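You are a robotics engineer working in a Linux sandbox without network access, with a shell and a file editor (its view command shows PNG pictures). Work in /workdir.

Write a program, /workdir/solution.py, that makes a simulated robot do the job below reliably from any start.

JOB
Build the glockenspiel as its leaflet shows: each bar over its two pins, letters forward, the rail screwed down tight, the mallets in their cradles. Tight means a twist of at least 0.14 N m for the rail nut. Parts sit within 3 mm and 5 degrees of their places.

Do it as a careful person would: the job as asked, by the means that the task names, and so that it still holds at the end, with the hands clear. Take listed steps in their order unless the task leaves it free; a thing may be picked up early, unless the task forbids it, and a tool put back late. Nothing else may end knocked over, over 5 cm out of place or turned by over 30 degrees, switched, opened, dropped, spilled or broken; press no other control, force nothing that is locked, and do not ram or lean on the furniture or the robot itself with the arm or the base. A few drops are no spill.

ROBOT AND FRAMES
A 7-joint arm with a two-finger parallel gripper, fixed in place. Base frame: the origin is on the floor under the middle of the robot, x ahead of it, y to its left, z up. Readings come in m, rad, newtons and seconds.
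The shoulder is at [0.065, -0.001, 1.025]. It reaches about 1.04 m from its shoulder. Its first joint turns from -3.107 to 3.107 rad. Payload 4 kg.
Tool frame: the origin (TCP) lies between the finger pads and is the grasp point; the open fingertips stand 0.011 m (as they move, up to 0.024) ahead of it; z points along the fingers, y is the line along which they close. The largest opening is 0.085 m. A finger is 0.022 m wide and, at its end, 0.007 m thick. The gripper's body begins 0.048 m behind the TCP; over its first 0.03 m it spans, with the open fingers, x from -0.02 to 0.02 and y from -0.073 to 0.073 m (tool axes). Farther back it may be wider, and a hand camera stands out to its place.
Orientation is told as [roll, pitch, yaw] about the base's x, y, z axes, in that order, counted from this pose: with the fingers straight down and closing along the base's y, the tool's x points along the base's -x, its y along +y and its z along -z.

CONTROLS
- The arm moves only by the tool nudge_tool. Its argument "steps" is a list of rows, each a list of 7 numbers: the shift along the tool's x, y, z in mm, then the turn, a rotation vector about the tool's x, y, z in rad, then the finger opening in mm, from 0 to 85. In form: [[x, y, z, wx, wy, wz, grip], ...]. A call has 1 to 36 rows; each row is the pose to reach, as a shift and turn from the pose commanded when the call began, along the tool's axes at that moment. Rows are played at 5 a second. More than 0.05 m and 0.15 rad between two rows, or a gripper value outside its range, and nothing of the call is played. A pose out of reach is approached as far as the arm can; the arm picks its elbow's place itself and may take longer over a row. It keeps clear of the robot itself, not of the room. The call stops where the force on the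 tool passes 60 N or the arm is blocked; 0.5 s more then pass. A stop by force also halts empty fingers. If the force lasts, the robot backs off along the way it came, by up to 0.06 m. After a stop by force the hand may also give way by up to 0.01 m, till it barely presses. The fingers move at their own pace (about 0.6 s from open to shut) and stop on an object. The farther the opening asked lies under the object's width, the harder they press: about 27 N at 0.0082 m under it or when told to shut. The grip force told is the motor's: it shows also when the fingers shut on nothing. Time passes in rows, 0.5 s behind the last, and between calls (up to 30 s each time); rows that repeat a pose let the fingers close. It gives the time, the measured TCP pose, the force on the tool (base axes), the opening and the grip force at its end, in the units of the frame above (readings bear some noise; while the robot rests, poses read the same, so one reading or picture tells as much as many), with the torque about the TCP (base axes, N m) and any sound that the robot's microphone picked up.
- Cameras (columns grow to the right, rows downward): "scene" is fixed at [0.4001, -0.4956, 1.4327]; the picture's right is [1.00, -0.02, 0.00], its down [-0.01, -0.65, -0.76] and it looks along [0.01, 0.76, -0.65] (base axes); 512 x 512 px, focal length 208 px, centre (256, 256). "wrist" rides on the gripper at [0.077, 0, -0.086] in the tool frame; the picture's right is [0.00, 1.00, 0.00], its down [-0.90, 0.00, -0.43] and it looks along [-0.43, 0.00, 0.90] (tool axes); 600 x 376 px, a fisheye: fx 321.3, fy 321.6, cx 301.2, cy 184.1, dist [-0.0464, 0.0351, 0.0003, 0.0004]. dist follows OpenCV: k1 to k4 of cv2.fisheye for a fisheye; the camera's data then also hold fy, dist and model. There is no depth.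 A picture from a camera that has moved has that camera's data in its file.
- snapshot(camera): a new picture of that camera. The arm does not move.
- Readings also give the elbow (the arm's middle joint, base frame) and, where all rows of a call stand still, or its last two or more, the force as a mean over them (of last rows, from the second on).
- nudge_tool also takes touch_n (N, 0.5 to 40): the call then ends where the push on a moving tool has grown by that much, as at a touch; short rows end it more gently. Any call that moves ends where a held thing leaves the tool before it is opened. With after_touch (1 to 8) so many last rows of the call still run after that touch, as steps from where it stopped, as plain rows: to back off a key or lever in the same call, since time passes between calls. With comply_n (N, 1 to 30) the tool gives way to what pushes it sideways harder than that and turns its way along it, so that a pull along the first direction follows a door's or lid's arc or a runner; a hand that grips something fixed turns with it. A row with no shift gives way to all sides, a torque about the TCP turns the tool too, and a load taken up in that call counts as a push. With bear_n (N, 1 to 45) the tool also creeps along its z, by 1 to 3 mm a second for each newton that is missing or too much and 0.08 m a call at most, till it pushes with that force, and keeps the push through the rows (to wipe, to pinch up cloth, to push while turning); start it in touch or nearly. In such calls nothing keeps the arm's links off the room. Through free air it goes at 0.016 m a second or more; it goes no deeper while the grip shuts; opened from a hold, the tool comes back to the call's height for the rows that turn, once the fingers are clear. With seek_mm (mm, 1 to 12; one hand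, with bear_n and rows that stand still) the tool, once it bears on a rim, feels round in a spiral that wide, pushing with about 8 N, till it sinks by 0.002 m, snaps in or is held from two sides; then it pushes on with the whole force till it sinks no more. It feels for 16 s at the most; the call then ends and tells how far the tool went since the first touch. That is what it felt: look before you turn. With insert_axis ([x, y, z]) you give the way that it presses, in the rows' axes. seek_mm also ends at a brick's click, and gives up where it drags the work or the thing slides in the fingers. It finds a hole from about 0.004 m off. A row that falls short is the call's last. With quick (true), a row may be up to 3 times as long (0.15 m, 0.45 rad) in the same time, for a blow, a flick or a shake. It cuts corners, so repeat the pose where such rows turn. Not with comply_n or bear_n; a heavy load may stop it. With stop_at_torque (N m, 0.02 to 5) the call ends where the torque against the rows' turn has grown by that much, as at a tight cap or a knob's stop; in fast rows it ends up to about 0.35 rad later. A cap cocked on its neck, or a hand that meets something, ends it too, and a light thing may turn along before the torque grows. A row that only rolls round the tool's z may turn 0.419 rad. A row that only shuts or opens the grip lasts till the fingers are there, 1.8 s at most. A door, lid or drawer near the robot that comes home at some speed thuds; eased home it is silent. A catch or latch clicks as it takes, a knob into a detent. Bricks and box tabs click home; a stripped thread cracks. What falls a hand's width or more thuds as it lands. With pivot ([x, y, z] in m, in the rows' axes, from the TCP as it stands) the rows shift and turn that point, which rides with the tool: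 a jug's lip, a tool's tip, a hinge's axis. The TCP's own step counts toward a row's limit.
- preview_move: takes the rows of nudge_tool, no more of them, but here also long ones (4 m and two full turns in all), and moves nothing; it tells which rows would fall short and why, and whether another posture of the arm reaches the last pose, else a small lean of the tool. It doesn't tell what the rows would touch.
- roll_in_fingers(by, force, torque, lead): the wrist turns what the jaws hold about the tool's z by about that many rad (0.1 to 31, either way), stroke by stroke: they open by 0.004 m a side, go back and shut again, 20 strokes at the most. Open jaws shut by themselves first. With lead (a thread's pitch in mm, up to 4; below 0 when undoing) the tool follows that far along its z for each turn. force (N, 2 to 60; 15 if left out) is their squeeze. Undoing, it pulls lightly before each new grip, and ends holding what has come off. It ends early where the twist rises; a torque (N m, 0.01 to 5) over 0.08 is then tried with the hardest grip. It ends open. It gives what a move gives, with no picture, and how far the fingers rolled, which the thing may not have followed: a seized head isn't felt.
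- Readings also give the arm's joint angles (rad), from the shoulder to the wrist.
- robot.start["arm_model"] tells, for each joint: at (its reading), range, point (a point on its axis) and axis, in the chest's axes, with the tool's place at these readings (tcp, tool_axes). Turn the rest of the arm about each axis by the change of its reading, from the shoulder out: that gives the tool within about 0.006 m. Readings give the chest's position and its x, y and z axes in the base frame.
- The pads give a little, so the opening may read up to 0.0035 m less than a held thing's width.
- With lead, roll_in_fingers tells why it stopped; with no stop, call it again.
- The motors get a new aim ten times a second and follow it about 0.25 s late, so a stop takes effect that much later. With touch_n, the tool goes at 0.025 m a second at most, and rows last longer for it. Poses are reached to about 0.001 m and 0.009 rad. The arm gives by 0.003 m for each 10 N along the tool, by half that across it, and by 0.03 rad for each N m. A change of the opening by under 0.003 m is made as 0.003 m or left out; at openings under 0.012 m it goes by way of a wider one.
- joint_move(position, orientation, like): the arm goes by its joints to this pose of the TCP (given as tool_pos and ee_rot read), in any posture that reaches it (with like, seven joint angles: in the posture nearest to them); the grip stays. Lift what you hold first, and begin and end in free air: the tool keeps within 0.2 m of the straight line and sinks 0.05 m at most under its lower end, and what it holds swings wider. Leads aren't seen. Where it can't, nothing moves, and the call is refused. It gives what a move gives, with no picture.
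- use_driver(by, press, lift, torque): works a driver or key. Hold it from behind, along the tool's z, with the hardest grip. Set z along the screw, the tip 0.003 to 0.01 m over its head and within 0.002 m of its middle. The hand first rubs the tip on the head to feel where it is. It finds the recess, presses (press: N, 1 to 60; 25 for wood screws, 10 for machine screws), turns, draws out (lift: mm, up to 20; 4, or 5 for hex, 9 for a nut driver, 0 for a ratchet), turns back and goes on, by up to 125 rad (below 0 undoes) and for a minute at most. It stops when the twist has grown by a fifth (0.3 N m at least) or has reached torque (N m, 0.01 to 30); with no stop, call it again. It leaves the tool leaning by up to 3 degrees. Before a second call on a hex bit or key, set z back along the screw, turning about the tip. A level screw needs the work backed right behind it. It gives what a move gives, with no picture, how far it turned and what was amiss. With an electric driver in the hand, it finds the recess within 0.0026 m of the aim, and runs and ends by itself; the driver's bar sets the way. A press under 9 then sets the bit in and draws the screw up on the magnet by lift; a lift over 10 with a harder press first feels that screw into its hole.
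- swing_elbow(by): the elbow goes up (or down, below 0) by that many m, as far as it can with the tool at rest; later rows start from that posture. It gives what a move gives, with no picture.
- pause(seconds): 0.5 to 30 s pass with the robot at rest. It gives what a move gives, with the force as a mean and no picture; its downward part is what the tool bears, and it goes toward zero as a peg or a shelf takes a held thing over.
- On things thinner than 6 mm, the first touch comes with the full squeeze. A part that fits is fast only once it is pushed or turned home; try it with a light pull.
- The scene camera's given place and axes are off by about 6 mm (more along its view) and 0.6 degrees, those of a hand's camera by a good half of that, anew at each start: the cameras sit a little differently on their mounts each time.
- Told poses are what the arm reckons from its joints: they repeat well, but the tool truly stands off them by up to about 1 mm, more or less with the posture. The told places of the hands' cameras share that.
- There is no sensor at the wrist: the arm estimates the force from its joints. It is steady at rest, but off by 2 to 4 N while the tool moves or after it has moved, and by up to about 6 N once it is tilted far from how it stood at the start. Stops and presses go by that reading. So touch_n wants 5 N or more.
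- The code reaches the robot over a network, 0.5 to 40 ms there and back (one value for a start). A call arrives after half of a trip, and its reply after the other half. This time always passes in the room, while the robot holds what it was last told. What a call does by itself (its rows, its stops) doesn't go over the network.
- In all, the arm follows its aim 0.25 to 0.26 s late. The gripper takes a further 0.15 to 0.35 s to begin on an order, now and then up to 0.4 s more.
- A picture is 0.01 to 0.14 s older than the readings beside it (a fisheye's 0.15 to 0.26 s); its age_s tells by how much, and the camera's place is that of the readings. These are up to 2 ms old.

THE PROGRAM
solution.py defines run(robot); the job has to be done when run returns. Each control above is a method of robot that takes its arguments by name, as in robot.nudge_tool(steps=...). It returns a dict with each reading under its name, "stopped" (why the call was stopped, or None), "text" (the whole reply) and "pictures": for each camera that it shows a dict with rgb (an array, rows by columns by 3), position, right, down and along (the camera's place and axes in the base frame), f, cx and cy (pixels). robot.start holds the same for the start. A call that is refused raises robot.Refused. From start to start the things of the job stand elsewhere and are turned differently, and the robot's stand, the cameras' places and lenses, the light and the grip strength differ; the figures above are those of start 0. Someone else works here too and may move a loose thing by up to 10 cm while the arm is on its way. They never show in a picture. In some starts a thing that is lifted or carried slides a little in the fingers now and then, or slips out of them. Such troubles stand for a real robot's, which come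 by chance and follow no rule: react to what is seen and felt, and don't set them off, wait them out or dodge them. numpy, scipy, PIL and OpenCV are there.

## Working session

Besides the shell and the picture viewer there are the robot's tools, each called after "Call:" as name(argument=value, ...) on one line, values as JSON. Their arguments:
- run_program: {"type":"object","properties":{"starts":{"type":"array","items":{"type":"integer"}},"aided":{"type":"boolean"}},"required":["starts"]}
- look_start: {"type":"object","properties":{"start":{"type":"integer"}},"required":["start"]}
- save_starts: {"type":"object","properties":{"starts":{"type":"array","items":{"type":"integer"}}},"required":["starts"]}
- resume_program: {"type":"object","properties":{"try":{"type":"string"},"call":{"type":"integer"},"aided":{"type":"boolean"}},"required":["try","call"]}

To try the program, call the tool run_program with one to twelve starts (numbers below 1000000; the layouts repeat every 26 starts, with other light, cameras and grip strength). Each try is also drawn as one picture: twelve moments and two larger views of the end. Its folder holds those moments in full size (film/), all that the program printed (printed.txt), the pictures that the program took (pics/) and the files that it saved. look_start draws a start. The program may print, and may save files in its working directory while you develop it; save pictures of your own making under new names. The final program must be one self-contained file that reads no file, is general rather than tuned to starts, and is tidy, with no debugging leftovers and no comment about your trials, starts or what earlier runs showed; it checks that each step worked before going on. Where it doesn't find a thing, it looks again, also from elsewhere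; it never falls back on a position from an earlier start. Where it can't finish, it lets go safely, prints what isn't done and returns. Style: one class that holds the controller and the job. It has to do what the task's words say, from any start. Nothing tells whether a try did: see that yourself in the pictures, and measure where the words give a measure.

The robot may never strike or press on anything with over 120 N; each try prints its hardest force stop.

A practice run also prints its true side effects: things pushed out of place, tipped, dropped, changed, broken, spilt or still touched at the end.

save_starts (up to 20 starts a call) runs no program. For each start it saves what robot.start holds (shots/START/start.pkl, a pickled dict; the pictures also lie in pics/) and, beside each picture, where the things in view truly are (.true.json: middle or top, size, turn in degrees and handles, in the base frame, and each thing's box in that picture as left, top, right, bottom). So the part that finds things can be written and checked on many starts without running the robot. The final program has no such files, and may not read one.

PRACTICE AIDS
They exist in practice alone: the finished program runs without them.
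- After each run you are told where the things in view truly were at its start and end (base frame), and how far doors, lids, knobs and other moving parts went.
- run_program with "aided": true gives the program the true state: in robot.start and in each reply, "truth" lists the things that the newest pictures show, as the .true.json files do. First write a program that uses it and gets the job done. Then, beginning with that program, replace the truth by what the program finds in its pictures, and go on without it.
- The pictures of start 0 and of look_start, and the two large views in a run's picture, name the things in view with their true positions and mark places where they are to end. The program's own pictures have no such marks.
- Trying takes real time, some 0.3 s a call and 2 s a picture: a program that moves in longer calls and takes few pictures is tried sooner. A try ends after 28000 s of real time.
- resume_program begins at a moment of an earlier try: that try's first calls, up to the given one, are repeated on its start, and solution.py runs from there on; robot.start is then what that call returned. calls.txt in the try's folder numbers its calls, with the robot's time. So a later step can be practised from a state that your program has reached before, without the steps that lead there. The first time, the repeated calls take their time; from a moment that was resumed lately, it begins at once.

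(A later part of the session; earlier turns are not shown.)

```bash
cd /workdir/dev && cat p2_find.py
```

```text
    # ---------------------------------------------------------------- finding things

    def overhead(self, view):
        """The picture laid flat on a plane just over the table, with a way back to places."""
        if 'overhead' not in view:
            eye, level = view['camera'][:3, 3], self.table + 15 * MM
            cell = max(eye[2] - level, 0.12) / 240
            steps = np.arange(-360, 361) * cell
            pixels = self.project(view, np.stack(np.broadcast_arrays(eye[0] + steps, eye[1] + steps[:, None], level), -1))
            image = self.sample(view['image'], pixels)

            def place(at, z):
                return eye + (np.r_[eye[:2] + (np.array(at) - 360) * cell, level] - eye) * (eye[2] - z) / (eye[2] - level)

            hsv = cv2.cvtColor(cv2.GaussianBlur(image, (0, 0), 1.0) + 2, cv2.COLOR_RGB2HSV)
            view['overhead'] = SimpleNamespace(
                cell=cell, place=place, hue=hsv[..., 0], saturation=hsv[..., 1], tones=np.log(image + 8),
                shade=np.log(image.mean(2) + 4), seen=self.visible(view, pixels))
        return view['overhead']

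    def blobs(self, view, hues, size, z):
        """Poses of patches that have about these hues and this length and width."""
        plan, found = self.overhead(view), []
        (length, width), low = size, hues[0]
        coloured = plan.seen & ((plan.hue - low) % 360 < hues[1] - low)
        disc = [cv2.getStructuringElement(cv2.MORPH_ELLIPSE, (2 * round(r / plan.cell) + 1,) * 2)
                for r in (min(width / 6, 6 * MM), min(width / 4, 8 * MM))]
        for least in (0.72, 0.56, 0.44, 0.36, 0.29, 0.22):
            mask = (coloured & (plan.saturation > least)).astype(np.uint8)
            mask = cv2.morphologyEx(cv2.morphologyEx(mask, cv2.MORPH_CLOSE, disc[0]), cv2.MORPH_OPEN, disc[1])
            for contour in cv2.findContours(mask, cv2.RETR_LIST, cv2.CHAIN_APPROX_SIMPLE)[0]:
                middle, sides, angle = cv2.minAreaRect(contour)
                long = max(sides) * plan.cell
                if not 0.7 * length < long < 1.2 * length:
                    continue
                moments = cv2.moments(contour)
                if not 0.55 * width < moments['m00'] * plan.cell ** 2 / long < 1.15 * width + 10 * MM:
                    continue
                yaw = np.radians(angle) + (sides[1] > sides[0]) * np.pi / 2
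                if width < 10 * MM:
                    across = np.array([-np.sin(yaw), np.cos(yaw)])
                    middle += across * (across @ (np.array([moments['m10'], moments['m01']]) / moments['m00'] - middle))
                missing = (length - long) / 2
                for along in (0, missing, -missing) if missing > 5 * MM else (0,):
                    guess = flat(plan.place(middle, z), yaw) @ pose((along, 0, 0))
                    if all(np.linalg.norm(guess[:3, 3] - other[:3, 3]) > 3 * MM for other in found):
                        found.append(guess)
        return found

    def ribbons(self, view, size, z):
        """Poses of pairs of straight edges of this length and width, for things on a like colour."""
        plan, found = self.overhead(view), []
        cell = np.linalg.norm(plan.place((1, 0), z) - plan.place((0, 0), z))
        slope = cv2.Scharr(plan.tones, -1, 1, 0) + 1j * cv2.Scharr(plan.tones, -1, 0, 1)
        grain = -(slope ** 2).sum(2) / ((np.abs(slope) ** 2).sum(2) + 3) * plan.seen
        length, half = round(size[0] / cell), round(size[1] / 2 / cell)
        for yaw in np.arange(0, np.pi, 0.02):
            turn = cv2.getRotationMatrix2D((360, 360), np.degrees(yaw), 1)
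            along = cv2.warpAffine((grain * np.exp(-2j * yaw)).real.astype(np.float32), turn, grain.shape)
            run = cv2.blur(along, (length, 2))
            score = np.minimum(np.roll(run, half, 0), np.roll(run, -half, 0))
            for row, column in np.argwhere((score > 0.25) & (score == cv2.dilate(score, np.ones((5, 41))))):
                found.append((score[row, column], plan.place(cv2.invertAffineTransform(turn) @ (column, row, 1), z), yaw))
        best = []
        for _, place, yaw in sorted(found, key=lambda entry: -entry[0]):
            if len(best) < 10 and all((np.abs(apply(inv(other), place)[:2]) > (20 * MM, 3 * MM)).any() for other in best):
                best.append(flat(place, yaw))
        return [guess @ pose((along, 0, 0)) for guess in best for along in (0, -10 * MM, 10 * MM)]

    def dark_spots(self, view, z):
        """Poses of dark round spots of a nut's size with a darker middle."""
        plan = self.overhead(view)
        fine, bore, body, around = (cv2.GaussianBlur(plan.shade, (0, 0), s * MM / plan.cell) for s in (1.2, 3, 6, 12))
        clear = cv2.erode(plan.seen.astype(np.uint8), np.ones((round(16 * MM / plan.cell),) * 2)) > 0
        score = np.sqrt(np.maximum(bore - fine, 0) * np.maximum(around - body + 0.02, 0)) * clear
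        rows, columns = np.nonzero((score == cv2.dilate(score, np.ones((11, 11)))) & (score > 0.03))
        return [flat(plan.place((columns[k], rows[k]), z + NUT_HEIGHT / 2) - UP * NUT_HEIGHT / 2)
                for k in np.argsort(-score[rows, columns])[:40]]

    def colours(self, view, place, xs, ys, z):
        """The colours at points of a thing; they are NaN where it is out of view."""
        pixels = self.project(view, apply(place, np.column_stack([a.ravel() for a in np.broadcast_arrays(xs, ys, z)])))
        return np.where(self.visible(view, pixels)[:, None], self.sample(view['image'], pixels) + 2, np.nan)

    def support(self, view, outline, place, hidden=()):
        """The points of an outline that are in view, in its own axes, which of them have an edge
        that stands out of the picture's grain, and which mark how far along its x the thing lies."""
        points, slopes, offset, contrast, _ = self.edges(view, outline, place, 2, hidden)
        found = (np.abs(offset) < 1.2) & (contrast > max(4, 1.1 * view['grain']))
        return apply(inv(place), points), found, np.abs(unit(slopes) @ place[:3, 0]) > 0.35

    def agreement(self, view, part, place):
        """How well a picture bears out a part's outline, its ends and holes above all, from 0 to 1."""
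        points, found, crosswise = self.support(view, part.outline, place)
        if part.kind == 'nut':
            return found.sum() / (len(found) + 2)
        ends = [found[crosswise & (side * points[:, 0] > 0)] for side in (1, -1)[:1 if part.kind == 'mallet' else 2]]
        ends = [end.mean() for end in ends if len(end) > 6]
        return (found.mean() + 2 * min(ends)) / 3 if ends else 0.0

    def shows(self, view, part, place):
        """Whether a picture takes in most of a part's place, from near by and from above."""
        sight = view['camera'][:3, 3] - place[:3, 3]
        seen = ~np.isnan(self.colours(view, place, np.linspace(-0.9, 0.9, 11) * part.half[0], 0, 0)[:, 0])
        enough = {'nut': seen.all(), 'mallet': seen[-1]}.get(part.kind, seen[0] or seen[-1]) and seen.mean() > 0.5
        return enough and np.linalg.norm(sight) < 0.45 and unit(sight)[2] > 0.6

    def likeness(self, view, part, place):
        """How much a picture looks like a part at a pose, from 0 to 1."""
        if part.kind == 'nut':
            angles, radii = np.arange(12) * np.pi / 6, np.array([[0.7], [5.2], [6.8], [8.4]]) * MM
            seen = self.colours(view, place, radii * np.cos(angles), radii * np.sin(angles), NUT_HEIGHT / 2)
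            if np.isnan(seen[:12]).any():
                return 0.0
            low, face, high = np.nanpercentile(seen[12:].mean(1), [8, 50, 92])
            bore, patchy = seen[:12].mean() / face, ((high - low) / face - 0.2) / 0.35
            flaws = [(bore - 0.4) / 0.4, min(patchy, 3 * bore), (hue_and_saturation(seen[12:])[1] - 0.33) / 0.2]
            return float(np.clip(1 - max(flaws), 0, 1))
        run = np.linspace(-0.4, 0.4, 15)[:, None] * part.length
        face = self.colours(view, place, run, np.array([-0.25, 0.25]) * part.width, min(part.half[2], part.width / 3))
        if np.isnan(face).all():
            return 0.0
        (hue, saturation), face = hue_and_saturation(face), np.nanmedian(face, 0)
        if (hue - part.hues[0] + 12) % 360 > part.hues[1] - part.hues[0] + 24 or saturation < 0.15:
            return 0.0
        if part.kind == 'mallet':
            spread = np.array([-4, 0, 4]) * MM
            plain = np.median(self.colours(view, place, HEAD_X + spread[:, None], spread, 0)) > 0.6 * face.mean()
        else:
            hole = STUD_X if part.kind == 'rail' else NODE * part.length
            holes, beside = (self.colours(view, place, [-x, x], 0, part.half[2]) for x in (hole, hole - 8 * MM))
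            plain = (np.linalg.norm(holes - beside, axis=1) < 0.2 * np.linalg.norm(beside, axis=1)).any()
        return self.agreement(view, part, place) * (0.3 if plain else 1)

    def letter_end(self, views, part, place):
        """Toward 1 if a bar's letter is at its end toward -x, toward -1 if at the other, about 0 if none shows."""
        ink, run, across = [], np.linspace(0.34, 0.45, 9)[:, None] * part.length, np.linspace(-5, 5, 9) * MM
        for view in views:
            ends = np.array([self.colours(view, place, side * run, across, BAR_HEIGHT / 2) for side in (-1, 1)])
            if not np.isnan(ends).any():
                face = np.median(ends, (0, 1))
                plain, white = np.percentile(ends[..., np.argmin(face)], (30, 92), 1)
                ink.append((white - plain) / face.max())
        near, far = np.mean(ink, 0) if ink else (0, 0)
        return (near - far) / (near + far + 0.05)

    def guesses(self, view, part, astray):
        """Rough poses for a part. One that has gone astray may lie on the frame, at any of its heights."""
        heights = np.array([3, 16, 29, 42]) * MM + part.half[2] if astray else np.array([part.rest])
        size, eye, middle = (part.length, part.width), view['camera'][:3, 3], self.table + heights.mean()
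        if part.kind == 'mallet' and not astray:
            yield from (mat @ pose((0, MAT_MALLET_Y, part.rest)) for mat in self.mats)
            return
        found = self.dark_spots(view, middle) if part.kind == 'nut' else self.blobs(view, part.hues, size, middle)
        if astray and part.kind in ('rail', 'mallet'):
            found += self.ribbons(view, size, middle)
        for guess, z in product(found, self.table + heights):
            guess = shifted(guess, (eye - guess[:3, 3]) * (z - middle) / (eye[2] - middle))
            if z < self.table + 25 * MM or (np.abs(apply(inv(self.frame), guess[:3, 3])) < PLATE + 0.04)[:2].all():
                if part.kind == 'mallet':
                    yield from (guess @ flat((0, 0, 0), turn) @ pose((4 * MM, 0, 0)) for turn in (0, np.pi))
                else:
                    yield guess

    def judge(self, views, part, place):
        """A part's likeness over all pictures that show it; those that have it in their middle count most."""
        total, weight = 0.0, 0.1
        for view in views:
            if self.shows(view, part, place):
                nearby = self.fit([view], part.outline, place, (1.5, 1.5, 0.5, 0, 0, 10), (3, 2))[0]
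                share = unit(apply(inv(view['camera']), place[:3, 3]))[2] ** 6
                total, weight = total + share * self.likeness(view, part, nearby), weight + share
        return total / weight

    def search(self, views, part, astray=False):
        """The poses at which pictures show a part, with their likeness, the likeliest first."""
        found, tip, taken = [], 100 if astray else 10, self.others(part)
        for view in views:
            for guess in self.guesses(view, part, astray):
                if not self.shows(view, part, guess) or any(gap(guess, other)[0] < 8 * MM and mark > 0.8
                                                            for mark, other in found):
                    continue
                if part.kind != 'nut':
                    guess = self.fit([view], part.outline, guess, (8, 8, 5, tip / 2, tip / 2, 100))[0]
                elif self.likeness(view, part, guess) > 0.15:
                    guess = self.fit([view], part.outline, guess, (2, 2, 0, 0, 0, 0), (3, 2))[0]
                if self.likeness(view, part, guess) < 0.5:
                    continue
                showing = [other for other in views if other is view or self.shows(other, part, guess)]
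                slack = {'nut': (3, 3, 3, 0, 0, 0), 'mallet': (5, 5, 4, 0, tip, 30)}.get(part.kind, (5, 5, 4, tip, tip, 30))
                starts = [guess] if astray else [guess, flat((*guess[:2, 3], self.table + part.rest), yaw_of(guess))]
                for start, free in zip(starts, (1, (1, 1, 0, 0, 0, 1))):
                    place = self.fit(showing, part.outline, start, np.multiply(slack, free), (8, 6, 4, 3, 2)[not astray:])[0]
                    if not taken or clearance([(place, part.half * 0.5)], taken) > 0:
                        found.append((self.judge(views, part, place), place))
        return sorted(found, key=lambda entry: -entry[0])

    def find_leaflet(self, views):
        """The leaflet stands behind the frame; it matters only as a thing to keep clear of."""
        hidden, best = placed(self.frame, frame_boxes()), 0.1
        for x, y, yaw in product(np.linspace(-0.12, 0.12, 7), (0.135, 0.16, 0.185), (-0.05, 0.05)):
            place = self.fit(views, leaflet_outline, self.frame @ flat((x, y, 0), yaw), (20, 20, 0, 0, 0, 50),
                             (24, 14, 8, 4), hidden)[0]
            points, found, _ = map(np.concatenate, zip(*(self.support(view, leaflet_outline, place, hidden) for view in views)))
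            sides = points[:, 2] > MM
            share = np.prod([found[group].sum() / (group.sum() + 5) for group in (sides, ~sides)])
            if share > best:
                self.leaflet, best = place, share
```

```bash
cd /workdir/dev && cat p3_cal.py
```

```text
    # ---------------------------------------------------------------- getting ready

    def spot_frame(self, view):
        """The frame's pose, if a picture shows it."""
        fits = [self.fit([view], frame_outline, guess @ flat((0, 0, -PLATE[2]), turn), (15, 15, 15, 5, 5, 100),
                         (10, 6, 4, 3, 2, 1.5), self.on_frame(guess @ flat((0, 0, -PLATE[2]), turn)))
                for guess in self.blobs(view, (15, 45), 2 * PLATE[:2], self.table + PLATE[2]) for turn in (0, np.pi)]
        place, share = max(fits, key=lambda fit: fit[1], default=(None, 0))
        return flat(place[:3, 3], yaw_of(place)) if share > 0.75 else None

    def find_frame(self):
        """Looks round from high above the table."""
        for radius, lean in ((0.45, 0.65), (0.55, 0.8), (0.4, 0.4)):
            for bearing in np.radians([30, 0, 60, -30, 90]):
                tool = self.perch(bearing, radius, lean)
                self.unwind(tool)
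                self.move(tool, opening=0.085, rest=2)
                self.frame = self.spot_frame(self.look())
                if self.frame is not None:
                    return
        raise Setback('the frame is not to be seen')

    def calibrate(self):
        """Finds how the camera sits on the hand, from views of the frame that have to agree, and its colour cast."""
        sightings = []
        for eye, turn, lean in (((0, 60, 270), 0, 0.1), ((-40, 40, 200), 1.2, 0), ((10, 30, 205), 1.45, 0.55),
                                ((0, 60, 190), 0, 0), ((-10, 30, 205), -1.45, 0.55), ((40, 40, 200), -1.2, 0)):
            tool = hand((0, 0, 0), yaw_of(self.frame) + np.pi / 2 + turn, lean)
            tool = shifted(tool, apply(self.frame, np.array(eye) * MM) - (tool @ self.mount)[:3, 3])
            self.travel(shifted(tool, -1.2 * self.frame[:3, 1] * max(0, self.stretch(tool) - 0.71)))
            view = self.look()
            place, share = self.fit([view], frame_outline, self.frame, (8, 8, 8, 10, 10, 30), (16, 10, 6, 4, 3, 2, 1.5))
            if share < 0.7:
                raise Setback('the frame is not where it was seen')
            sightings.append((view, place))
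            self.frame = flat(place[:3, 3], yaw_of(place))
        points = np.array([(x, y, 0.025) for x in (-0.12, 0.12) for y in (-0.05, 0.07)])

        def misfit(p):
            trim, frame = pose(p[:3], p[3:6]), apply(flat(p[6:9], p[9]), points)
            errors = [apply(view['told'] @ trim @ inv(view['camera']) @ place, points) - frame for view, place in sightings]
            return np.r_[np.ravel(errors) / (0.8 * MM), p[:3] / (4 * MM), p[3:6] / 0.007]

        best = least_squares(misfit, np.r_[np.zeros(6), self.frame[:3, 3], yaw_of(self.frame)], x_scale=MM)
        if best.fun[:-6].std() > 1:
            raise Setback('the views of the frame do not agree')
        self.trim, self.frame, self.table = pose(best.x[:3], best.x[3:6]), flat(best.x[6:9], best.x[9]), best.x[8]
        wood = np.nanmedian(np.vstack([self.colours(view, place, np.linspace(-0.14, 0.14, 15)[:, None],
                                                    np.linspace(-0.1, -0.04, 7), PLATE[2]) for view, place in sightings]), 0)
        self.balance *= PLATE_COLOUR / wood * wood.sum() / PLATE_COLOUR.sum()

    def survey(self, distance, shift):
        """Pictures of the whole table round the frame."""
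        spots = [(120, -140), (330, -140), (330, 10), (330, 170), (120, 110),
                 (-120, 110), (-330, 170), (-330, 10), (-330, -140), (-120, -140)]
        views = [self.look_at(apply(self.frame, (x * MM * (1 + 3 * shift), y * MM + shift, 0)), distance, 8 * shift)
                 for x, y in spots]
        if self.leaflet is None:
            self.find_leaflet([view for view in views[2:8] if view])
        return [view for view in views if view]

    def take_stock(self):
        """Finds the parts and the mats under the bars, and gives each nut the nearer stud."""
        for distance, shift in SURVEYS:
            views = self.survey(distance, shift)
            for part in self.kit:
                for mark, place in self.search(views, part)[:1] if part.pose is None else ():
                    if mark > 0.45:
                        showing = [view for view in views if self.shows(view, part, place)]
                        self.note(showing, part, self.level(showing, part, place, 5 * MM))
                        self.mats = self.find_mats()
            if all(part.pose is not None for part in self.kit):
                break
        left, right = (part for part in self.kit if part.kind == 'nut')
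        if left.pose is not None and right.pose is not None and (right.pose - left.pose)[:3, 3] @ self.frame[:3, 0] < 0:
            left.pose, right.pose = right.pose, left.pose

    def find_mats(self):
        """The poses of the mats, from the row of bars on either side of the frame."""
        bars = [inv(self.frame) @ part.pose for part in self.kit if part.kind == 'bar' and part.pose is not None]
        rows = [np.array([bar for bar in bars if side * bar[0, 3] > 0]) for side in (-1, 1)]
        return [self.frame @ flat((*row[:, :2, 3].mean(0), 0), np.median(-np.arctan(row[:, 0, 0] / row[:, 1, 0])))
                @ pose((0, -MAT_BARS_Y, 0)) for row in rows if len(row) > 2]

    # ---------------------------------------------------------------- keeping track

    def note(self, views, part, place):
        """Takes a pose for a part, a bar's with its letter at the proper end if that is to be seen."""
        letter = self.letter_end(views, part, place) if part.kind == 'bar' else 1
        part.pose, part.face_down = place @ flat((0, 0, 0), np.pi * (letter < 0)), abs(letter) < 0.5

    def close_views(self, part, place):
        """Three pictures of a place from different sides."""
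        distance = 0.16 + 0.17 * part.length
        views = [self.look_at(place[:3, 3], distance, turn, slant) for turn, slant in ((0.9, 0.4), (-0.9, 0.4), (0, -0.4))]
        return [view for view in views if view]

    def level(self, views, part, place, within):
        """A part's pose as lying level on the table, a mat, its rest there or the plate, if it nearly does."""
        beyond = [((np.abs(apply(inv(under), place[:3, 3])) - size)[:2].max(), size[2])
                  for under, size in [(self.frame, PLATE)] + [(mat, MAT) for mat in self.mats]]
        floors = [top for out, top in beyond if out < 15 * MM] + ([0] if min(beyond)[0] > -15 * MM else [])
        rests = [floor + part.half[2] for floor in floors] + [part.rest] * (part.kind in ('bar', 'mallet'))
        height = place[2, 3] - self.table
        rest = min(rests, key=lambda rest: abs(rest - height))
        if abs(rest - height) > within or abs(place[2, 0]) * part.half[0] > within:
            return place
        sight = np.mean([view['camera'][:3, 3] for view in views] or [place[:3, 3] + UP], 0) - place[:3, 3]
        place = flat(place[:3, 3] + sight * (rest - height) / sight[2], yaw_of(place))
        return self.fit(views, part.outline, place, (3, 3, 0, 0, 0, 30 * (part.kind != 'nut')), (5, 3, 2, 1.5))[0]

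    def settle(self, views, part, place):
        """The likeness and the pose of a part in close pictures: level, unless a free fit is clearly better."""
        slack = {'nut': (3, 3, 6, 120, 120, 0), 'mallet': (6, 5, 8, 0, 80, 60)}.get(part.kind, (6, 5, 8, 120, 100, 60))
        free = self.fit(views, part.outline, place, slack, (14, 10, 7, 5, 3, 2, 1.5))[0]
        if part.kind == 'mallet':
            free = flat(free[:3, 3], yaw_of(free)) @ pose(turn=(0, -np.arcsin(free[2, 0]), 0))
        level = self.level(views, part, free, (20 if part.kind == 'nut' else 8) * MM)
        corners = box_points(part.half, 1)
        near = np.abs(apply(free, corners) - apply(level, corners))[:, 2].max() < (3 if part.kind == 'nut' else 1.5) * MM
        shares = [self.fit(views, part.outline, place, (0.1, 0.1, 0.1, 0, 0, 0), (2,))[1] for place in (free, level)]
        place = level if near or shares[0] < shares[1] + 0.06 else free
        return self.judge(views, part, place), place

    def examine(self, part, guess):
        """Looks closely whether a part lies at a pose or near it, and notes just how."""
        for _ in range(2):
            part.pose = guess
            views = self.close_views(part, guess)
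            found = [self.settle(views, part, guess)] if views else [(0, guess)]
            if found[0][0] < 0.75:
                found += [self.settle(views, part, place) for _, place in self.search(views, part, astray=True)[:2]]
            mark, place = max(found, key=lambda entry: entry[0])
            print(part.name, 'examined', fmt(inv(self.frame) @ place), np.round([f[0] for f in found], 2))  # DEV
            part.pose = None
            if mark < 0.5:
                return False
            self.note(views, part, place)
            if gap(guess, place)[0] < 30 * MM:
                break
            guess = part.pose
        return True

    def locate(self, part):
        """Finds a part anew: where it last was, round that place, or anywhere on the table."""
        def sweeps():
            if last is not None:
                middle = np.r_[last[:2, 3], self.table]
                views = [self.look_at(middle + self.frame[:3, :3] @ by, 0.27, turn)
                         for by, turn in (((0, -0.06, 0), 0), ((-0.07, 0.04, 0), 0.4), ((0.07, 0.04, 0), -0.4))]
                yield [view for view in views if view]
            for distance, shift in SURVEYS:
                yield self.survey(distance, shift)

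        last = part.pose
        if last is not None and self.examine(part, last):
            return
        for views in sweeps():
            if any(mark > 0.4 and self.examine(part, place) for mark, place in self.search(views, part, astray=True)[:2]):
                return
        raise Failure(f'the {part.name} is not to be seen')

    def on_frame(self, frame):
        """Boxes round the parts that are in their places; those of bars take in the pins."""
        return [box for part in self.kit if part.done
                for box in bulk(part, frame @ part.seat) + [(frame @ part.seat, np.r_[part.half[0], 3 * MM, 8 * MM])] * (part.kind == 'bar')]

    def follow_frame(self, views, hidden=()):
        """The frame is loose, so its pose is renewed from each picture that aims a part at it."""
        hidden = [*hidden, *self.on_frame(self.frame)]
        place, share = self.fit(views, frame_outline, self.frame, (3, 3, 0.7, 1.5, 1.5, 15), (10, 6, 4, 3, 2, 1.5), hidden)
        print('   frame', fmt(inv(self.frame) @ place), round(share, 2))  # DEV
        if share < 0.45:
            raise Setback('the frame is not where it was')
        self.frame = flat((*place[:2, 3], self.table), yaw_of(place))
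        return place

    def check_frame(self):
        """Looks from high above whether the frame still stands where it stood."""
        view = self.look_at(self.frame[:3, 3], 0.34)
        place = view and self.spot_frame(view)
        if place is not None:
            self.frame = flat((*place[:2, 3], self.table), yaw_of(place))
```

```bash
cd /workdir/dev && cat p4_job.py
```

```text
    # ---------------------------------------------------------------- taking a part

    def strain(self, tool):
        """How awkward a pose is for the arm; infinite if it cannot take it."""
        if not self.reachable(tool):
            return np.inf
        return (tilt_of(tool) + 0.1 * abs(wrap(yaw_of(tool) - self.bearing(tool[:3, 3])))
                + 15 * max(0, self.stretch(tool) - EASY_STRETCH))

    def effort(self, tool, opening, obstacles):
        """The strain of a pose, and more where the hand has little room; infinite if it has none."""
        strain = self.strain(tool)
        if strain == np.inf:
            return strain
        boxes = placed(tool, hand_boxes(opening))
        room, to_leaflet = clearance(boxes, obstacles[:-1]), clearance(boxes, obstacles[-1:])
        if room < 0.4 * MM or to_leaflet < -9 * MM:
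            return np.inf
        return strain + 100 * max(0, 4 * MM - room) + 20 * max(0, 15 * MM - to_leaflet) + 200 * max(0, 3 * MM - to_leaflet)

    def choose_seat(self, part, held, seats, obstacles):
        """The cost of the easiest of some seats for a part that is held so, and that seat."""
        least, best, back = np.inf, part.seat, inv(held)
        for bound, extra, seat in sorted(((extra + self.strain(self.frame @ seat @ back), extra, seat)
                                          for extra, seat in seats), key=lambda way: way[0]):
            if bound >= least:
                break
            cost = extra + self.effort(shifted(self.frame @ seat @ back, part.hover * UP), part.width + 7 * MM, obstacles)
            if cost < least:
                least, best = cost, seat
        return least, best

    def choose_grip(self, part, grips, seats):
        """The tool's pose in the part's axes, and the opening, that suit both taking it and one of the seats."""
        obstacles, least, best = self.obstacles(part), np.inf, None
        for bound, extra, grip in sorted(((extra + self.strain(part.pose @ grip), extra, grip) for extra, grip in grips),
                                         key=lambda way: way[0]):
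            if bound >= least:
                break
            tools = [shifted(part.pose @ grip, high * UP) for high in (0, APPROACH)]
            extra += sum(np.all(np.less(gap(tools[0], snag), (15 * MM, 0.35))) for snag in part.snags)
            cost, opening = min((extra + narrow + max(self.effort(tool, part.width + spare, obstacles) for tool in tools),
                                 part.width + spare) for narrow, spare in ((0, 13 * MM), (0.15, 8 * MM), (0.4, 5 * MM)))
            if cost < least:
                cost += self.choose_seat(part, inv(grip), seats, obstacles)[0]
            if cost < least:
                least, best = cost, (grip, opening)
        return best

    def lay_bys(self, part):
        """Free places across the mats, as seats for a part; the more room round one, the less it costs."""
        obstacles, seats = self.obstacles(part), []
        for mat, x, y, yaw in product(self.mats, (-0.02, 0.02), np.linspace(0, 0.09, 7), (-0.25, 0, 0.25)):
            spot = mat @ flat((x, y, MAT[2] + part.half[2]), yaw)
            margins = sum(clearance([(spot, part.half + (10 * MM, wide * MM, 0))], obstacles) > 0 for wide in (6, 18, 30))
            seats += [(2 / margins, inv(self.frame) @ spot @ flat((0, 0, 0), turn)) for turn in (0, np.pi) if margins]
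        return seats

    def errands(self, part):
        """What may be done with a part, the most useful first, each with the grips and the seats for it.
        A bar that lies askew is laid across a mat; one that lies face down is tipped over there."""
        if not part.face_down:
            yield self.put, part.grips, part.seats
        if part.kind == 'bar':
            spots, obstacles, foot = self.lay_bys(part), self.obstacles(part), pose((part.length / 2, 0, 0))
            if part.face_down:
                stands = [(cost + 4 * angle, spot @ foot @ pose(turn=(0, angle, 0)) @ inv(foot) @ pose(turn=np.pi * axis))
                          for (cost, spot), angle, axis in product(spots, (1.2, 1.3, 1.4), np.eye(3)[:2])]
                grips = [(self.choose_seat(part, inv(grip), stands, obstacles)[0], grip) for grip in part.end_grips]
                yield self.tip_over, grips, stands
                spots = [(cost + min(extra + self.effort(self.frame @ spot @ grip, part.width + 11 * MM, obstacles)
                                     for extra, grip in grips), spot) for cost, spot in spots]
            yield self.lay_down, part.grips, spots

    def slides(self, part):
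        """Ways to slide a part to where it can be gripped: each a cost, the pose of the shut fingers
        behind the part or on its top, which of the two it is, and the shift."""
        def pushing(tool, by):
            return max(self.effort(shifted(tool, share * by + 2 * MM * UP), 0.0, obstacles) for share in (0, 0.3, 0.7, 1))

        obstacles, level = self.obstacles(part), flat(part.pose[:3, 3], yaw_of(part.pose))
        least = min(clearance([(shifted(level, MM * UP), part.half)], obstacles), 0) - MM
        front = min(apply(inv(self.frame), level[:3, 3])[1], -0.15) - 5 * MM
        for angle in np.arange(8) * np.pi / 4:
            way = level @ flat((0, 0, 0), angle)
            for distance in np.arange(15, 125, 10) * MM:
                there = shifted(level, distance * way[:3, 0])
                if (clearance([(shifted(there, MM * UP), part.half)], obstacles) < least
                        or apply(inv(self.frame), there[:3, 3])[1] < front):
                    break
                if any(self.effort(there @ grip, part.width + 11 * MM, obstacles) < 2.5 for _, grip in part.grips):
                    by, spots = (distance + 6 * MM) * way[:3, 0], [(0, 0, part.half[2])]
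                    if part.kind == 'nut' or abs(np.sin(2 * angle)) < 0.5:
                        back = part.half[round(abs(np.sin(angle)))] + 15 * MM
                        spots += [(-back, side, MM - part.half[2]) for side in (0, -5 * MM, 5 * MM)]
                    for on_top, group in ((True, spots[:1]), (False, spots[1:])):
                        tools = [way @ pose(spot) @ grip_at(0, 0, turn, lean, 0.0)
                                 for spot, turn, lean in product(group, np.arange(16) * np.pi / 8, (0, 0.3, 0.6, 0.9))
                                 if on_top or abs(np.sin(2 * turn)) < 0.5]
                        for cost, tool in sorted(((pushing(tool, by), tool) for tool in tools), key=lambda way: way[0])[:1]:
                            yield cost + 10 * distance + on_top, tool, on_top, by
                    break

    def slide(self, part):
        """Pushes or draws a part that cannot be gripped to a freer spot, by another way if one has failed."""
        ways = sorted((way for way in self.slides(part) if way[0] < np.inf), key=lambda way: way[0])
        print('   slides', [(round(float(w[0]), 1), w[2], np.round(w[3] @ self.frame[:3, :2] * 1e3).tolist()) for w in ways])  # DEV
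        if ways:
            _, tool, on_top, by = ways[sum(gap(part.pose, other)[0] < 8 * MM for other in part.stuck) % len(ways)]
            part.stuck.append(part.pose)
            self.travel(shifted(tool, APPROACH * UP), 0.0)
            self.lower(self.rows(self.aim, shifted(tool, -5 * MM * UP * on_top), 0.003))
            if on_top:
                self.move(shifted(self.aim, by), step=0.004, bear_n=9)
            else:
                self.move(shifted(self.aim, 2 * MM * UP * bool(self.reading['stopped'])))
                self.move(shifted(self.aim, by), step=0.004, touch_n=14)
                self.move(shifted(self.aim, -3 * MM * unit(by)))
            part.pose = shifted(part.pose, (self.tool - tool)[:3, 3] * (1, 1, 0))

    def plan(self, part):
        """The best errand that a grip allows, its seats, that grip and the opening; else the part is pushed."""
        for errand, grips, seats in self.errands(part):
            way = self.choose_grip(part, grips, seats)
            if way:
                return errand, seats, *way
        self.slide(part)
        raise Setback('there was no room for the fingers')

    def approach(self, part):
        """Brings the open fingers over a part and makes sure that it still lies there. Returns the plan."""
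        for _ in range(3):
            errand, seats, grip, opening = self.plan(part)
            self.travel(shifted(part.pose @ grip, APPROACH * UP), opening)
            view = self.look()
            slack = (2, 2, 0, 0, 0, 0) if part.kind == 'nut' else (4, 4, 0, 0, 0, 40)
            place = self.fit([view], part.outline, part.pose, slack, (10, 7, 5, 3, 2, 1.5))[0]
            mark = max(self.likeness(view, part, place), self.agreement(view, part, place) * (part.kind == 'nut'))
            print(part.name, 'seen', errand.__name__, fmt(inv(self.frame) @ place), round(mark, 2), 'tool', fmt(inv(self.frame) @ self.tool), opening)  # DEV
            if mark < 0.58:
                break
            distance, angle = gap(part.pose, place)
            part.pose = place
            if distance < 7 * MM and angle < 0.15:
                return errand, seats, grip
        raise Setback('it is not where it was')

    def lower(self, poses, force=6.0):
        """Goes down through poses until the hand touches. Returns how far it is still above the last."""
        self.play(poses, touch_n=force)
        return self.tool[2, 3] - poses[-1][2, 3]

    def holding(self):
        return self.reading['gripper_force'] > 8 and -3.6 * MM < self.reading['width'] - self.part.width < 3 * MM

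    def pick(self, part, grip):
        tool = part.pose @ grip
        self.move(shifted(tool, APPROACH * 0.6 * UP), step=0.01, rest=0)
        short = self.lower(self.rows(self.aim, tool, 0.004) + [tool] * 2)
        if short > 2 * MM:
            short = self.lower(self.rows(self.aim, tool, 0.002) + [tool] * 2)
        if short > {'nut': 5, 'rail': 4}.get(part.kind, 2) * MM:
            part.snags.append(tool)
            raise Setback('the fingers met something on their way down')
        if self.reading['stopped']:
            self.move(shifted(self.aim, 1.5 * MM * UP))
        self.set_fingers(0.0)
        self.part, self.held = part, inv(self.tool) @ part.pose
        self.held[1, 3] = 0
        print('   gripped', self.reading['width'], self.reading['gripper_force'], fmt(grip @ inv(self.tool) @ part.pose), round(short * 1e3, 1))  # DEV
        if not self.holding():
            raise Setback('the fingers did not close on it')
        self.carry(shifted(self.aim, 20 * MM * UP), step=0.007)

    def carry(self, tool, **options):
        why = self.move(tool, rest=2, **options)
        if why or not self.holding():
            raise Setback(why or 'it slipped out of the fingers')

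    def lay_down(self, part, seats):
        """Lowers the held part onto one of these spots and lets it go."""
        tool = self.frame @ self.choose_seat(part, self.held, seats, self.obstacles())[1] @ inv(self.held)
        self.travel(shifted(tool, 20 * MM * UP))
        self.lower(self.rows(self.aim, tool, 0.003))
        state(self, '   laid')  # DEV
        self.release()

    def tip_over(self, part, seats):
        """Stands the held bar on its far end, past the upright, and lets it fall on its back."""
        self.lay_down(part, seats)
        upright = part.pose[:3, 0] * np.sign(part.pose[2, 0])
        foot = part.pose[:3, 3] - upright * part.length / 2
        part.pose = flat(foot + BAR_HEIGHT / 2 * UP, np.arctan2(upright[1], upright[0])) @ pose((part.length / 2, 0, 0))

    # ---------------------------------------------------------------- seating a part

    def check_hold(self, view):
        """Measures how the part lies in the fingers: as before, or else somewhere round there after a slide."""
        part, fits = self.part, []
        slack = {'nut': (2, 2, 1, 20, 20, 0), 'mallet': (6, 1, 2, 0, 80, 20)}.get(part.kind, (5, 1, 2, 15, 80, 20))
        slides = product(np.array([0, -6, 6, -13, 13]) * MM, (0,) if part.kind == 'nut' else (0, -0.1, 0.1))
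        for slide, pitch in [(0, 0), *slides]:
            guess = view['tool'] @ pose((0, 0, 0.02), (0, pitch, 0)) @ pose((slide, 0, -0.02)) @ self.held
            place = self.fit([view], part.outline, guess, slack, (8, 5, 3, 2, 1.5) if fits else (3, 2, 1.5))[0]
            fits.append((self.agreement(view, part, place) - 0.04 * min(len(fits), 2), place))
            if fits[-1][0] > 0.85:
                break
        mark, place = max(fits, key=lambda fit: fit[0])
        print('   hold', fmt(inv(view['tool'] @ self.held) @ place), round(mark, 2), len(fits))  # DEV
        if mark < (0.35 if part.kind == 'nut' else 0.5):
            raise Setback('it does not lie well in the fingers')
        self.held = inv(view['tool']) @ place
        return place

    def aim_at_seat(self, part, seats):
        """Brings the held part over its seat by sight, and returns the seat's pose."""
        seat, frame = self.choose_seat(part, self.held, seats, self.obstacles())[1], self.frame
        self.travel(shifted(frame @ seat, (part.hover + 10 * MM) * UP) @ inv(self.held))
        for _ in range(4):
            if not self.holding():
                raise Setback('it slipped out of the fingers')
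            view = self.look()
            frame = self.follow_frame([view], bulk(part, self.check_hold(view)))
            nearby = [(extra + gap(seat, other)[1], other) for extra, other in seats]
            cost, seat = self.choose_seat(part, self.held, nearby, self.obstacles())
            if cost == np.inf:
                raise Setback('it cannot be seated the way it is held')
            target = shifted(frame @ seat, part.hover * UP) @ inv(self.held)
            distance, angle = gap(self.tool, target)
            if distance < 3 * MM and angle < 0.03:
                break
            self.carry(target, step=0.005)
        return frame @ seat

    def descent(self, seat, high, low, step, wiggle=0.0, swing=0.0, about=(0, 0, 0), dip=0.0):
        """Tool poses that sink the held part between two heights over its seat. It circles by
        `wiggle`, swings about its point `about`, and that point hangs lowest by the angle `dip`."""
        poses, pivot = [], apply(seat, about)
        count = int(np.ceil((high - low) / step))
        for k, z in enumerate(np.linspace(high, low, count + 1)):
            share, phase = min(1, k / 2, (count - k) / 2), k * np.pi / 3
            shift = wiggle * share * np.array([np.cos(phase), np.sin(phase), 0]) + z * UP
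            turn = swing * share * np.sin(phase) * UP + dip * np.cross(UP, unit(pivot - seat[:3, 3]))
            poses.append(pose(pivot + shift, turn) @ pose(-pivot) @ seat @ inv(self.held))
        return poses

    def sink(self, part, seat, wide):
        """Lowers the held part onto its pins, studs or cradles, circling that widely. Tells whether it went on."""
        if part.kind == 'bar':
            short = self.lower(self.descent(seat, 12 * MM, 5.8 * MM, 0.8 * MM, 0.6 * wide))
            allowed = 1.8 * MM
        elif part.kind == 'mallet':
            short = self.lower(self.descent(seat, 13 * MM, 1 * MM, 1 * MM))
            allowed = 3 * MM
        elif part.kind == 'nut':
            short = self.lower(self.descent(seat, 13 * MM, 7 * MM, 0.35 * MM, wide), 5)
            allowed = 2 * MM
        else:
            near = (np.sign(self.held[0, 0]) * STUD_X, 0, 0)
            self.play(self.descent(seat, 21 * MM, 15.5 * MM, 0.3 * MM, 1.1 * wide, 0, near, 0.014)
                      + self.descent(seat, 15.2 * MM, 10 * MM, 0.3 * MM, 0, 0.01, near, 0.014), touch_n=9)
            state(self, '   rail')  # DEV
            short = np.inf if self.reading['stopped'] else self.lower(self.descent(seat, 11 * MM, 0.5 * MM, 1 * MM), 8)
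            allowed = 12 * MM
        print('   sink', round(short * 1e3, 1), fmt(inv(seat) @ self.tool @ self.held), (self.reading['stopped'] or '')[:40])  # DEV
        return short < allowed

    def release(self):
        part = self.part
        part.pose = self.tool @ self.held
        self.set_fingers(part.width + 7 * MM)
        self.part = None
        self.move(shifted(self.aim, 25 * MM * UP), step=0.008, rest=2)

    def put(self, part, seats):
        for wide in (0.8, 0.8, 1.3, 1.8):
            seat = self.aim_at_seat(part, seats)
            if self.sink(part, seat, wide * MM) and self.holding():
                self.release()
                return
            self.carry(shifted(seat, part.hover * UP) @ inv(self.held), step=0.004)
        raise Setback('it does not go onto its place')

    def offset(self, views, part):
        """How far the ends of a part are beside its seat and above it; infinite if it is not there."""
        others = [box for other in self.kit if other.done and other is not part and other.seat[2, 3] >= part.seat[2, 3]
                  for box in bulk(other, self.frame @ other.seat)]
        seat = self.follow_frame(views, bulk(part, self.frame @ part.seat)) @ part.seat
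        slack = {'nut': (2, 2, 3, 50, 50, 0), 'mallet': (4, 2, 2, 0, 15, 20),
                 'rail': (3, 3, 3, 20, 15, 10), 'bar': (3, 3, 4, 15, 60, 30)}[part.kind]
        place, share = max((self.fit(views, part.outline, shifted(seat, high * UP), slack, (6, 4, 3, 2, 1.5), others)
                            for high in (0, 3 * MM, 6 * MM)[:3 if part.kind == 'nut' else 1]), key=lambda fit: fit[1])
        ends = np.array([[-0.6], [0.6]]) * part.half * (1, 0, 0)
        errors = apply(place, ends) - apply(seat, ends)
        print('   sits', part.name, len(views), fmt(inv(seat) @ place), round(share, 2))  # DEV
        if share < 0.45:
            return np.inf, np.inf
        return np.linalg.norm(errors[:, :2], axis=1).max(), errors[:, 2].max()

    def sits(self, part, views=None):
        """Whether a part lies in its place; a nut may still stand high on its stud."""
        beside, above = self.offset(views or self.close_views(part, self.frame @ part.seat), part)
        return beside < 2.2 * MM and above < {'nut': 9.5, 'mallet': 6.5}.get(part.kind, 3.5) * MM

    # ---------------------------------------------------------------- screwing

    def choose_stroke(self, nut):
        """The tool poses of one clockwise stroke round a stud, as upright and as long as reach allows."""
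        centre, obstacles = flat(apply(self.frame, nut.seat[:3, 3])), self.obstacles(nut)
        for lean, swing in ((0, 1.1), (0.15, 0.9), (0.3, 0.8), (0.45, 0.75), (0.6, 0.6), (0.75, 0.5)):
            for middle in self.bearing(centre[:3, 3]) + np.array([0, -0.3, 0.3]):
                stroke = [centre @ grip_at(0, -4 * MM, middle + turn, lean, nut.width)
                          for turn in np.linspace(swing, -swing, round(16 * swing) + 1)]
                if all(self.stretch(tool) < 0.715 and self.effort(tool, 0.028, obstacles) < np.inf for tool in stroke):
                    return stroke, 2 * swing
        raise Failure(f'the {nut.name} is out of reach')

    def twist(self, nut, stroke):
        """Makes one stroke on a nut with the hardest grip. Counts the signs that the nut stood fast: the
        twist ends the stroke, and the pads ride up over the nut's knurls, which widens the opening."""
        self.aim = blend(self.aim, self.tool, 0.6)
        self.play(stroke[:1] * 2)
        self.set_fingers(0.0)
        widths, count, stopped = [self.reading['width']], 4 if len(stroke) > 10 else 2, None
        if abs(widths[0] - nut.width) > 3.6 * MM:
            raise Setback('the fingers did not close on it')
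        for first in range(1, len(stroke), count):
            stopped = self.play(stroke[first:first + count], stop_at_torque=TWIST)
            widths.append(self.reading['width'])
            if stopped:
                break
        if stopped and 'torque' not in stopped:
            raise Setback(f'the stroke ended early: {stopped}')
        self.log.append(f"{np.diff(widths).max() * 1e3:.1f}{'S' if stopped else ''}")  # DEV
        self.set_fingers(0.029)
        self.move(stroke[0], rest=0)
        return bool(stopped) + int(np.diff(widths).max() > 0.35 * MM)

    def screw(self, nut):
        """Turns a nut until it stands fast stroke after stroke, and looks whether it is down on the rail."""
        stroke, angle = self.choose_stroke(nut)
        self.unflip()
        self.travel(shifted(stroke[0], APPROACH * UP), 0.03)
        if self.lower(self.rows(self.aim, stroke[0], 0.004) + stroke[:1]) > 3 * MM:
            raise Setback('the fingers met something on their way down')
        fast = 0
        self.log = []  # DEV
        for _ in range(int(9 * 2 * np.pi / angle)):
            signs = self.twist(nut, stroke)
            fast = fast + signs if signs else 0
            if fast >= 4:
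                break
        print('   screw', round(angle, 2), round(len(self.log) * angle / 2 / np.pi, 1), *self.log)  # DEV
        self.move(shifted(self.aim, APPROACH * UP), step=0.01)
        if fast < 4 or self.offset(self.close_views(nut, self.frame @ nut.seat), nut)[1] > 1.5 * MM:
            raise Setback('it is not yet tight on the rail')

    # ---------------------------------------------------------------- the job

    def set_down(self):
        """Puts a held part back where it was taken, or else onto what lies under it, and lifts the hand."""
        part = self.part
        if part is not None and self.holding():
            home = part.pose @ inv(self.held)
            with suppress(Setback):
                self.move(shifted(self.aim, 15 * MM * UP), step=0.005)
                self.travel(shifted(home, APPROACH * UP))
            self.lower(self.rows(self.aim, shifted(self.aim, (self.table - self.aim[2, 3]) * UP), 0.003))
        if part is not None:
            part.pose = flat((self.tool @ self.held)[:3, 3], yaw_of(self.tool @ self.held))
            self.part = None
        if self.opening == 0 and (part is not None or self.reading['width'] > 2 * MM):
            self.set_fingers(min(self.reading['width'] + 9 * MM, 0.085))
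        self.rise(0.11)

    def unflip(self):
        """Takes the empty hand high up and turns the wrist back, if that has flipped over."""
        if self.reading['joint angles'][5] < 0:
            print('FLIPPED', np.round(self.reading['joint angles'], 2))  # DEV
            perch = self.perch(self.bearing(self.frame[:3, 3]))
            for _ in range(3):
                with suppress(Setback):
                    self.travel(perch)
            self.unwind(perch)

    def install(self, part):
        """Takes a part to its place. After each setback it looks afresh where the part and the frame are."""
        for attempt in range(12):
            try:
                self.unflip()
                if attempt > 1:
                    self.check_frame()
                near = part.pose is not None and gap(part.pose, self.frame @ part.seat)[0] < 20 * MM
                if not (near and self.sits(part)):
                    if attempt or near or part.pose is None or part.face_down or part.kind == 'nut':
                        self.locate(part)
                    errand, seats, grip = self.approach(part)
                    self.pick(part, grip)
                    errand(part, seats)
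                    if errand != self.put:
                        continue
                    if not self.sits(part, [self.look()] if part.kind in ('bar', 'nut') else None):
                        raise Setback('it does not sit in its place')
                if part.kind == 'nut':
                    self.screw(part)
                part.done = True
                return
            except Setback as why:
                print(f'The {part.name}: {why}.')
                self.set_down()
        raise Failure(f'the {part.name} could not be fitted')

    def complete(self, kind):
        """Installs all parts of a kind, and again those that a last look does not find in their places."""
        parts = [part for part in self.kit if part.kind == kind]
        for _ in range(3):
            for part in parts:
                if not part.done:
                    self.install(part)
            if kind in ('rail', 'nut'):
                return
            views = self.close_views(parts[0], self.frame @ parts[len(parts) // 2].seat)
            for part in parts:
                part.done = self.sits(part, views)
            if all(part.done for part in parts):
                return
        raise Failure(f'the {kind}s do not stay in their places')

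    def prepare(self):
        for _ in range(3):
            try:
                self.find_frame()
                self.calibrate()
                return self.take_stock()
            except Setback as why:
                print(f'Getting ready: {why}.')
                self.rise(0.25)
        raise Failure('the work cannot be made out')

    def rise(self, height):
        self.move(shifted(self.aim, UP * max(0, self.table + height - self.aim[2, 3])), step=0.015, rest=2)
        self.aim = self.tool

    def build(self):
        try:
            self.prepare()
            for kind in ('bar', 'rail', 'nut', 'mallet'):
                self.complete(kind)
        except (Setback, Failure, self.robot.Refused) as why:
            print(f'Stopped: {why}.')
        with suppress(Setback, self.robot.Refused):
            self.set_down()
            self.rise(0.2)
        missing = [part.name for part in self.kit if not part.done]
        print('Not done: ' + ', '.join(missing) + '.' if missing else 'The glockenspiel is built.')


def run(robot):
    Builder(robot).build()
```

```bash
cd /workdir/dev && cat dbg.py drop.py mk.sh py.sh sh.sh an.sh rs.sh ed.py; ls; ls /workdir; ls /workdir/tries 2>/dev/null | tail -30
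```

```text
import pickle, time
def fmt(a):
    e=Rotation.from_matrix(a[:3,:3]).as_euler('xyz')
    return f"{np.round(a[:3,3]*1e3,2)} {np.round(np.degrees(e),2)}"
def draw(b,view,things,scale=2):
    im=cv2.resize((255*(view['image'][...,::-1]/255)**0.7).astype(np.uint8),None,fx=scale,fy=scale,interpolation=cv2.INTER_CUBIC)
    for outline,place in things:
        P=apply(place,outline(apply(inv(place),view['camera'][:3,3]))[:,:3])
        for u in b.project(view,P):
            u=(u+.5)*scale-.5
            if abs(u).max()<5000: cv2.circle(im,(int(u[0]*16),int(u[1]*16)),12,(0,255,0),-1,cv2.LINE_AA,4)
    return im
def state(b,tag=''):
    r=b.reading
    print(tag,'t',r['time_s'],'tool',fmt(inv(b.frame)@b.tool) if b.frame is not None else r['tool_pos'],'F',r.get('mean force',r['ft_force']),'T',r['ft_torque'],'w',r['width'],r['gripper_force'],(r['stopped'] or '')[:90],[l for l in r['text'].split('\n') if ':' not in l or l.startswith(('sound','heard','roll'))])

import hashlib, inspect
LOG=[]
_look=Builder.look
def _logged(self):
    r=self.robot.snapshot(camera='wrist'); v=self.view_of(r['pictures']['wrist'])
    tags=[f.function for f in inspect.stack(0)[1:6] if f.function not in('<listcomp>','build','run')]
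    LOG.append(dict({k:x for k,x in v.items() if k not in('rgb','image')},md5=hashlib.md5(np.ascontiguousarray(v['rgb']).tobytes()).hexdigest(),tags=tags,truth=r.get('truth'),
        frame=self.frame,trim=self.trim,held=None if self.part is None else self.held.copy(),part=getattr(self.part,'name',None),t=self.reading['time_s'],joints=self.reading['joint angles'],
        poses={p.name:p.pose for p in self.kit},done=[p.name for p in self.kit if p.done],leaflet=self.leaflet,mats=list(self.mats),balance=self.balance.copy()))
    return v
Builder.look=_logged
_print=print
OUT=open('dev.txt','w') if __name__!='sol_off' else None
def print(*a):
    _print(f"{B[0].reading['time_s']:.0f}|{len(LOG)-1}",*a,file=OUT,flush=True) if B else _print(*a)
B=[]
def run(robot):
    np.set_printoptions(suppress=True,linewidth=200)
    B.append(Builder(robot))
    try: B[0].build()
    finally: pickle.dump(LOG,open('log.pkl','wb')); _print('left',[p.name for p in B[0].kit if not p.done])
def resumed(robot,run,i):
    np.set_printoptions(suppress=True,linewidth=200)
    s=int(run.split('start')[-1]); st=pickle.load(open(f'/workdir/shots/{s%26}/start.pkl','rb'))
    robot.start.setdefault('arm_model',st['arm_model'])
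    b=Builder(robot); B.append(b); LL=pickle.load(open(f'/workdir/runs/{run}/log.pkl','rb')); v=LL[i]
    b.frame=v['frame']; b.trim=v['trim']; b.table=b.frame[2,3]; b.leaflet=v['leaflet']; b.held=v['held']
    for p in b.kit:
        p.pose=v['poses'][p.name]; p.done=p.name in v['done']
        if p.name==v['part']: b.part=p; b.opening=0.0
    v0=[v for v in LL if v['tags'][0]=='approach'][0]
    if 'mats' in v: b.mats=v['mats']; b.balance=v['balance']
    else:
        keep=[p.pose for p in b.kit]
        for p in b.kit: p.pose=v0['poses'][p.name]
        b.mats=b.find_mats()
        for p,k in zip(b.kit,keep): p.pose=k
    return b
_play=Builder.play; DROPS={}; RNG=np.random.default_rng(int(time.time()))
def _dropping(self,poses,opening=None,**k):
    p=self.part
    if p is not None and len(poses)>8 and [f.function for f in inspect.stack(0)[1:4]]==['move','travel','aim_at_seat']:
        n=DROPS.setdefault(p.name,int(RNG.random()<0.25) if p.kind=='bar' else 1)
        if n:
            DROPS[p.name]-=1; j=int(RNG.integers(1,len(poses)-3)); _play(self,poses[:j]); _play(self,poses[j:j+5]+poses[j:j+5][-1:],p.width+0.02); self.set_fingers(0.0)
            return 'TEST DROP'
    return _play(self,poses,opening,**k)
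Builder.play=_dropping
#!/bin/bash
# mk.sh extra files... : builds solution.py
cd /workdir/dev
(cat p0_head.py; echo; echo; cat p1_motion.py; echo; for f in p2_find.py p3_cal.py "$@"; do cat $f; echo; done) > ../solution.py
python -c "import ast;ast.parse(open('/workdir/solution.py').read())"
#!/bin/bash
cd /workdir/dev; (echo "from t_set import *"; echo "import builtins; P=builtins.print; np.set_printoptions(precision=2)"; cat) > /tmp/a_$$.py; PYTHONPATH=/workdir/dev:$PYTHONPATH python -W ignore /tmp/a_$$.py; rm /tmp/a_$$.py
#!/bin/bash
# sh.sh RUN from to [width]
awk -F'|' -v a=$2 -v b=$3 '{split($2,x," "); if (x[1]>=a && x[1]<=b) print $2}' /workdir/runs/$1/dev.txt | grep -v "   frame" | sed 's/  */ /g; s/\[ /[/g; s/0000000[0-9]*//' | cut -c1-${4:-150}
#!/bin/bash
for r in /workdir/runs/$1; do f=$r/dev.txt; [ -f $f ] || f=$r/printed.txt; echo "== $(basename $r)"; grep -E "The |Stopped|SHORT|LAG|FLIP|screw|Not done|Trace|Error" $f | sed "s/ 0.0 \(0.0 \)*/ .. /g; s/the arm stopped on its way: //; s/; the commanded.*//" | cut -c1-${2:-150} | awk -F'|' '{k=$2; sub(/^[0-9]+ /,"",k); if(k!=p) print; p=k}'; done
#!/bin/bash
# rs.sh RUN view parts [extra files]: prepares a resume experiment and prints the call number
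cd /workdir/dev; echo "$1,$2,$3" > case.txt; ./mk.sh p4_job.py dbg.py $4 exp10.py; grep snapshot ../runs/$1/calls.txt | sed -n "$(($2+1))p"
def sub(f,a,b,n=1):
    s=open(f).read(); assert s.count(a)>=1,(f,a[:60]); open(f,'w').write(s.replace(a,b) if n==0 else s.replace(a,b,n))
def between(f,a,b,new):
    s=open(f).read(); i=s.index(a); j=s.index(b,i) if b else len(s); open(f,'w').write(s[:i]+new+s[j:])
an.sh
arm.py
cal.pkl
cam.py
case.txt
col1.py
col2.py
crop.py
crop2.py
cropm.py
dbg.py
drop.py
ed.py
exp0.py
exp1.py
exp10.py
exp11.py
exp2.py
exp2h.py
exp3.py
exp4.py
exp5.py
exp6.py
exp7.py
exp7h.py
exp8.py
exp9.py
fing.py
geo.py
geo1.py
geo2.py
lg.py
lib0.py
m3.py
mk.sh
mont.py
mv.py
off.py
old
p0_head.py
p1_motion.py
p2_find.py
p3_cal.py
p4_job.py
py.sh
rs.sh
sh.sh
t1.py
t_bar.py
t_cal.py
t_ends.txt
t_exam.txt
t_find.py
t_flip.txt
t_leaf.py
t_nutv.py
t_ov.py
t_p2.py
t_plan.py
t_rev.py
t_set.py
t_stock.txt
t_x.py
trouble.py
truths.py
views0.pkl
vm.py
dev
pics
runs
shots
solution.py
start0
v
```

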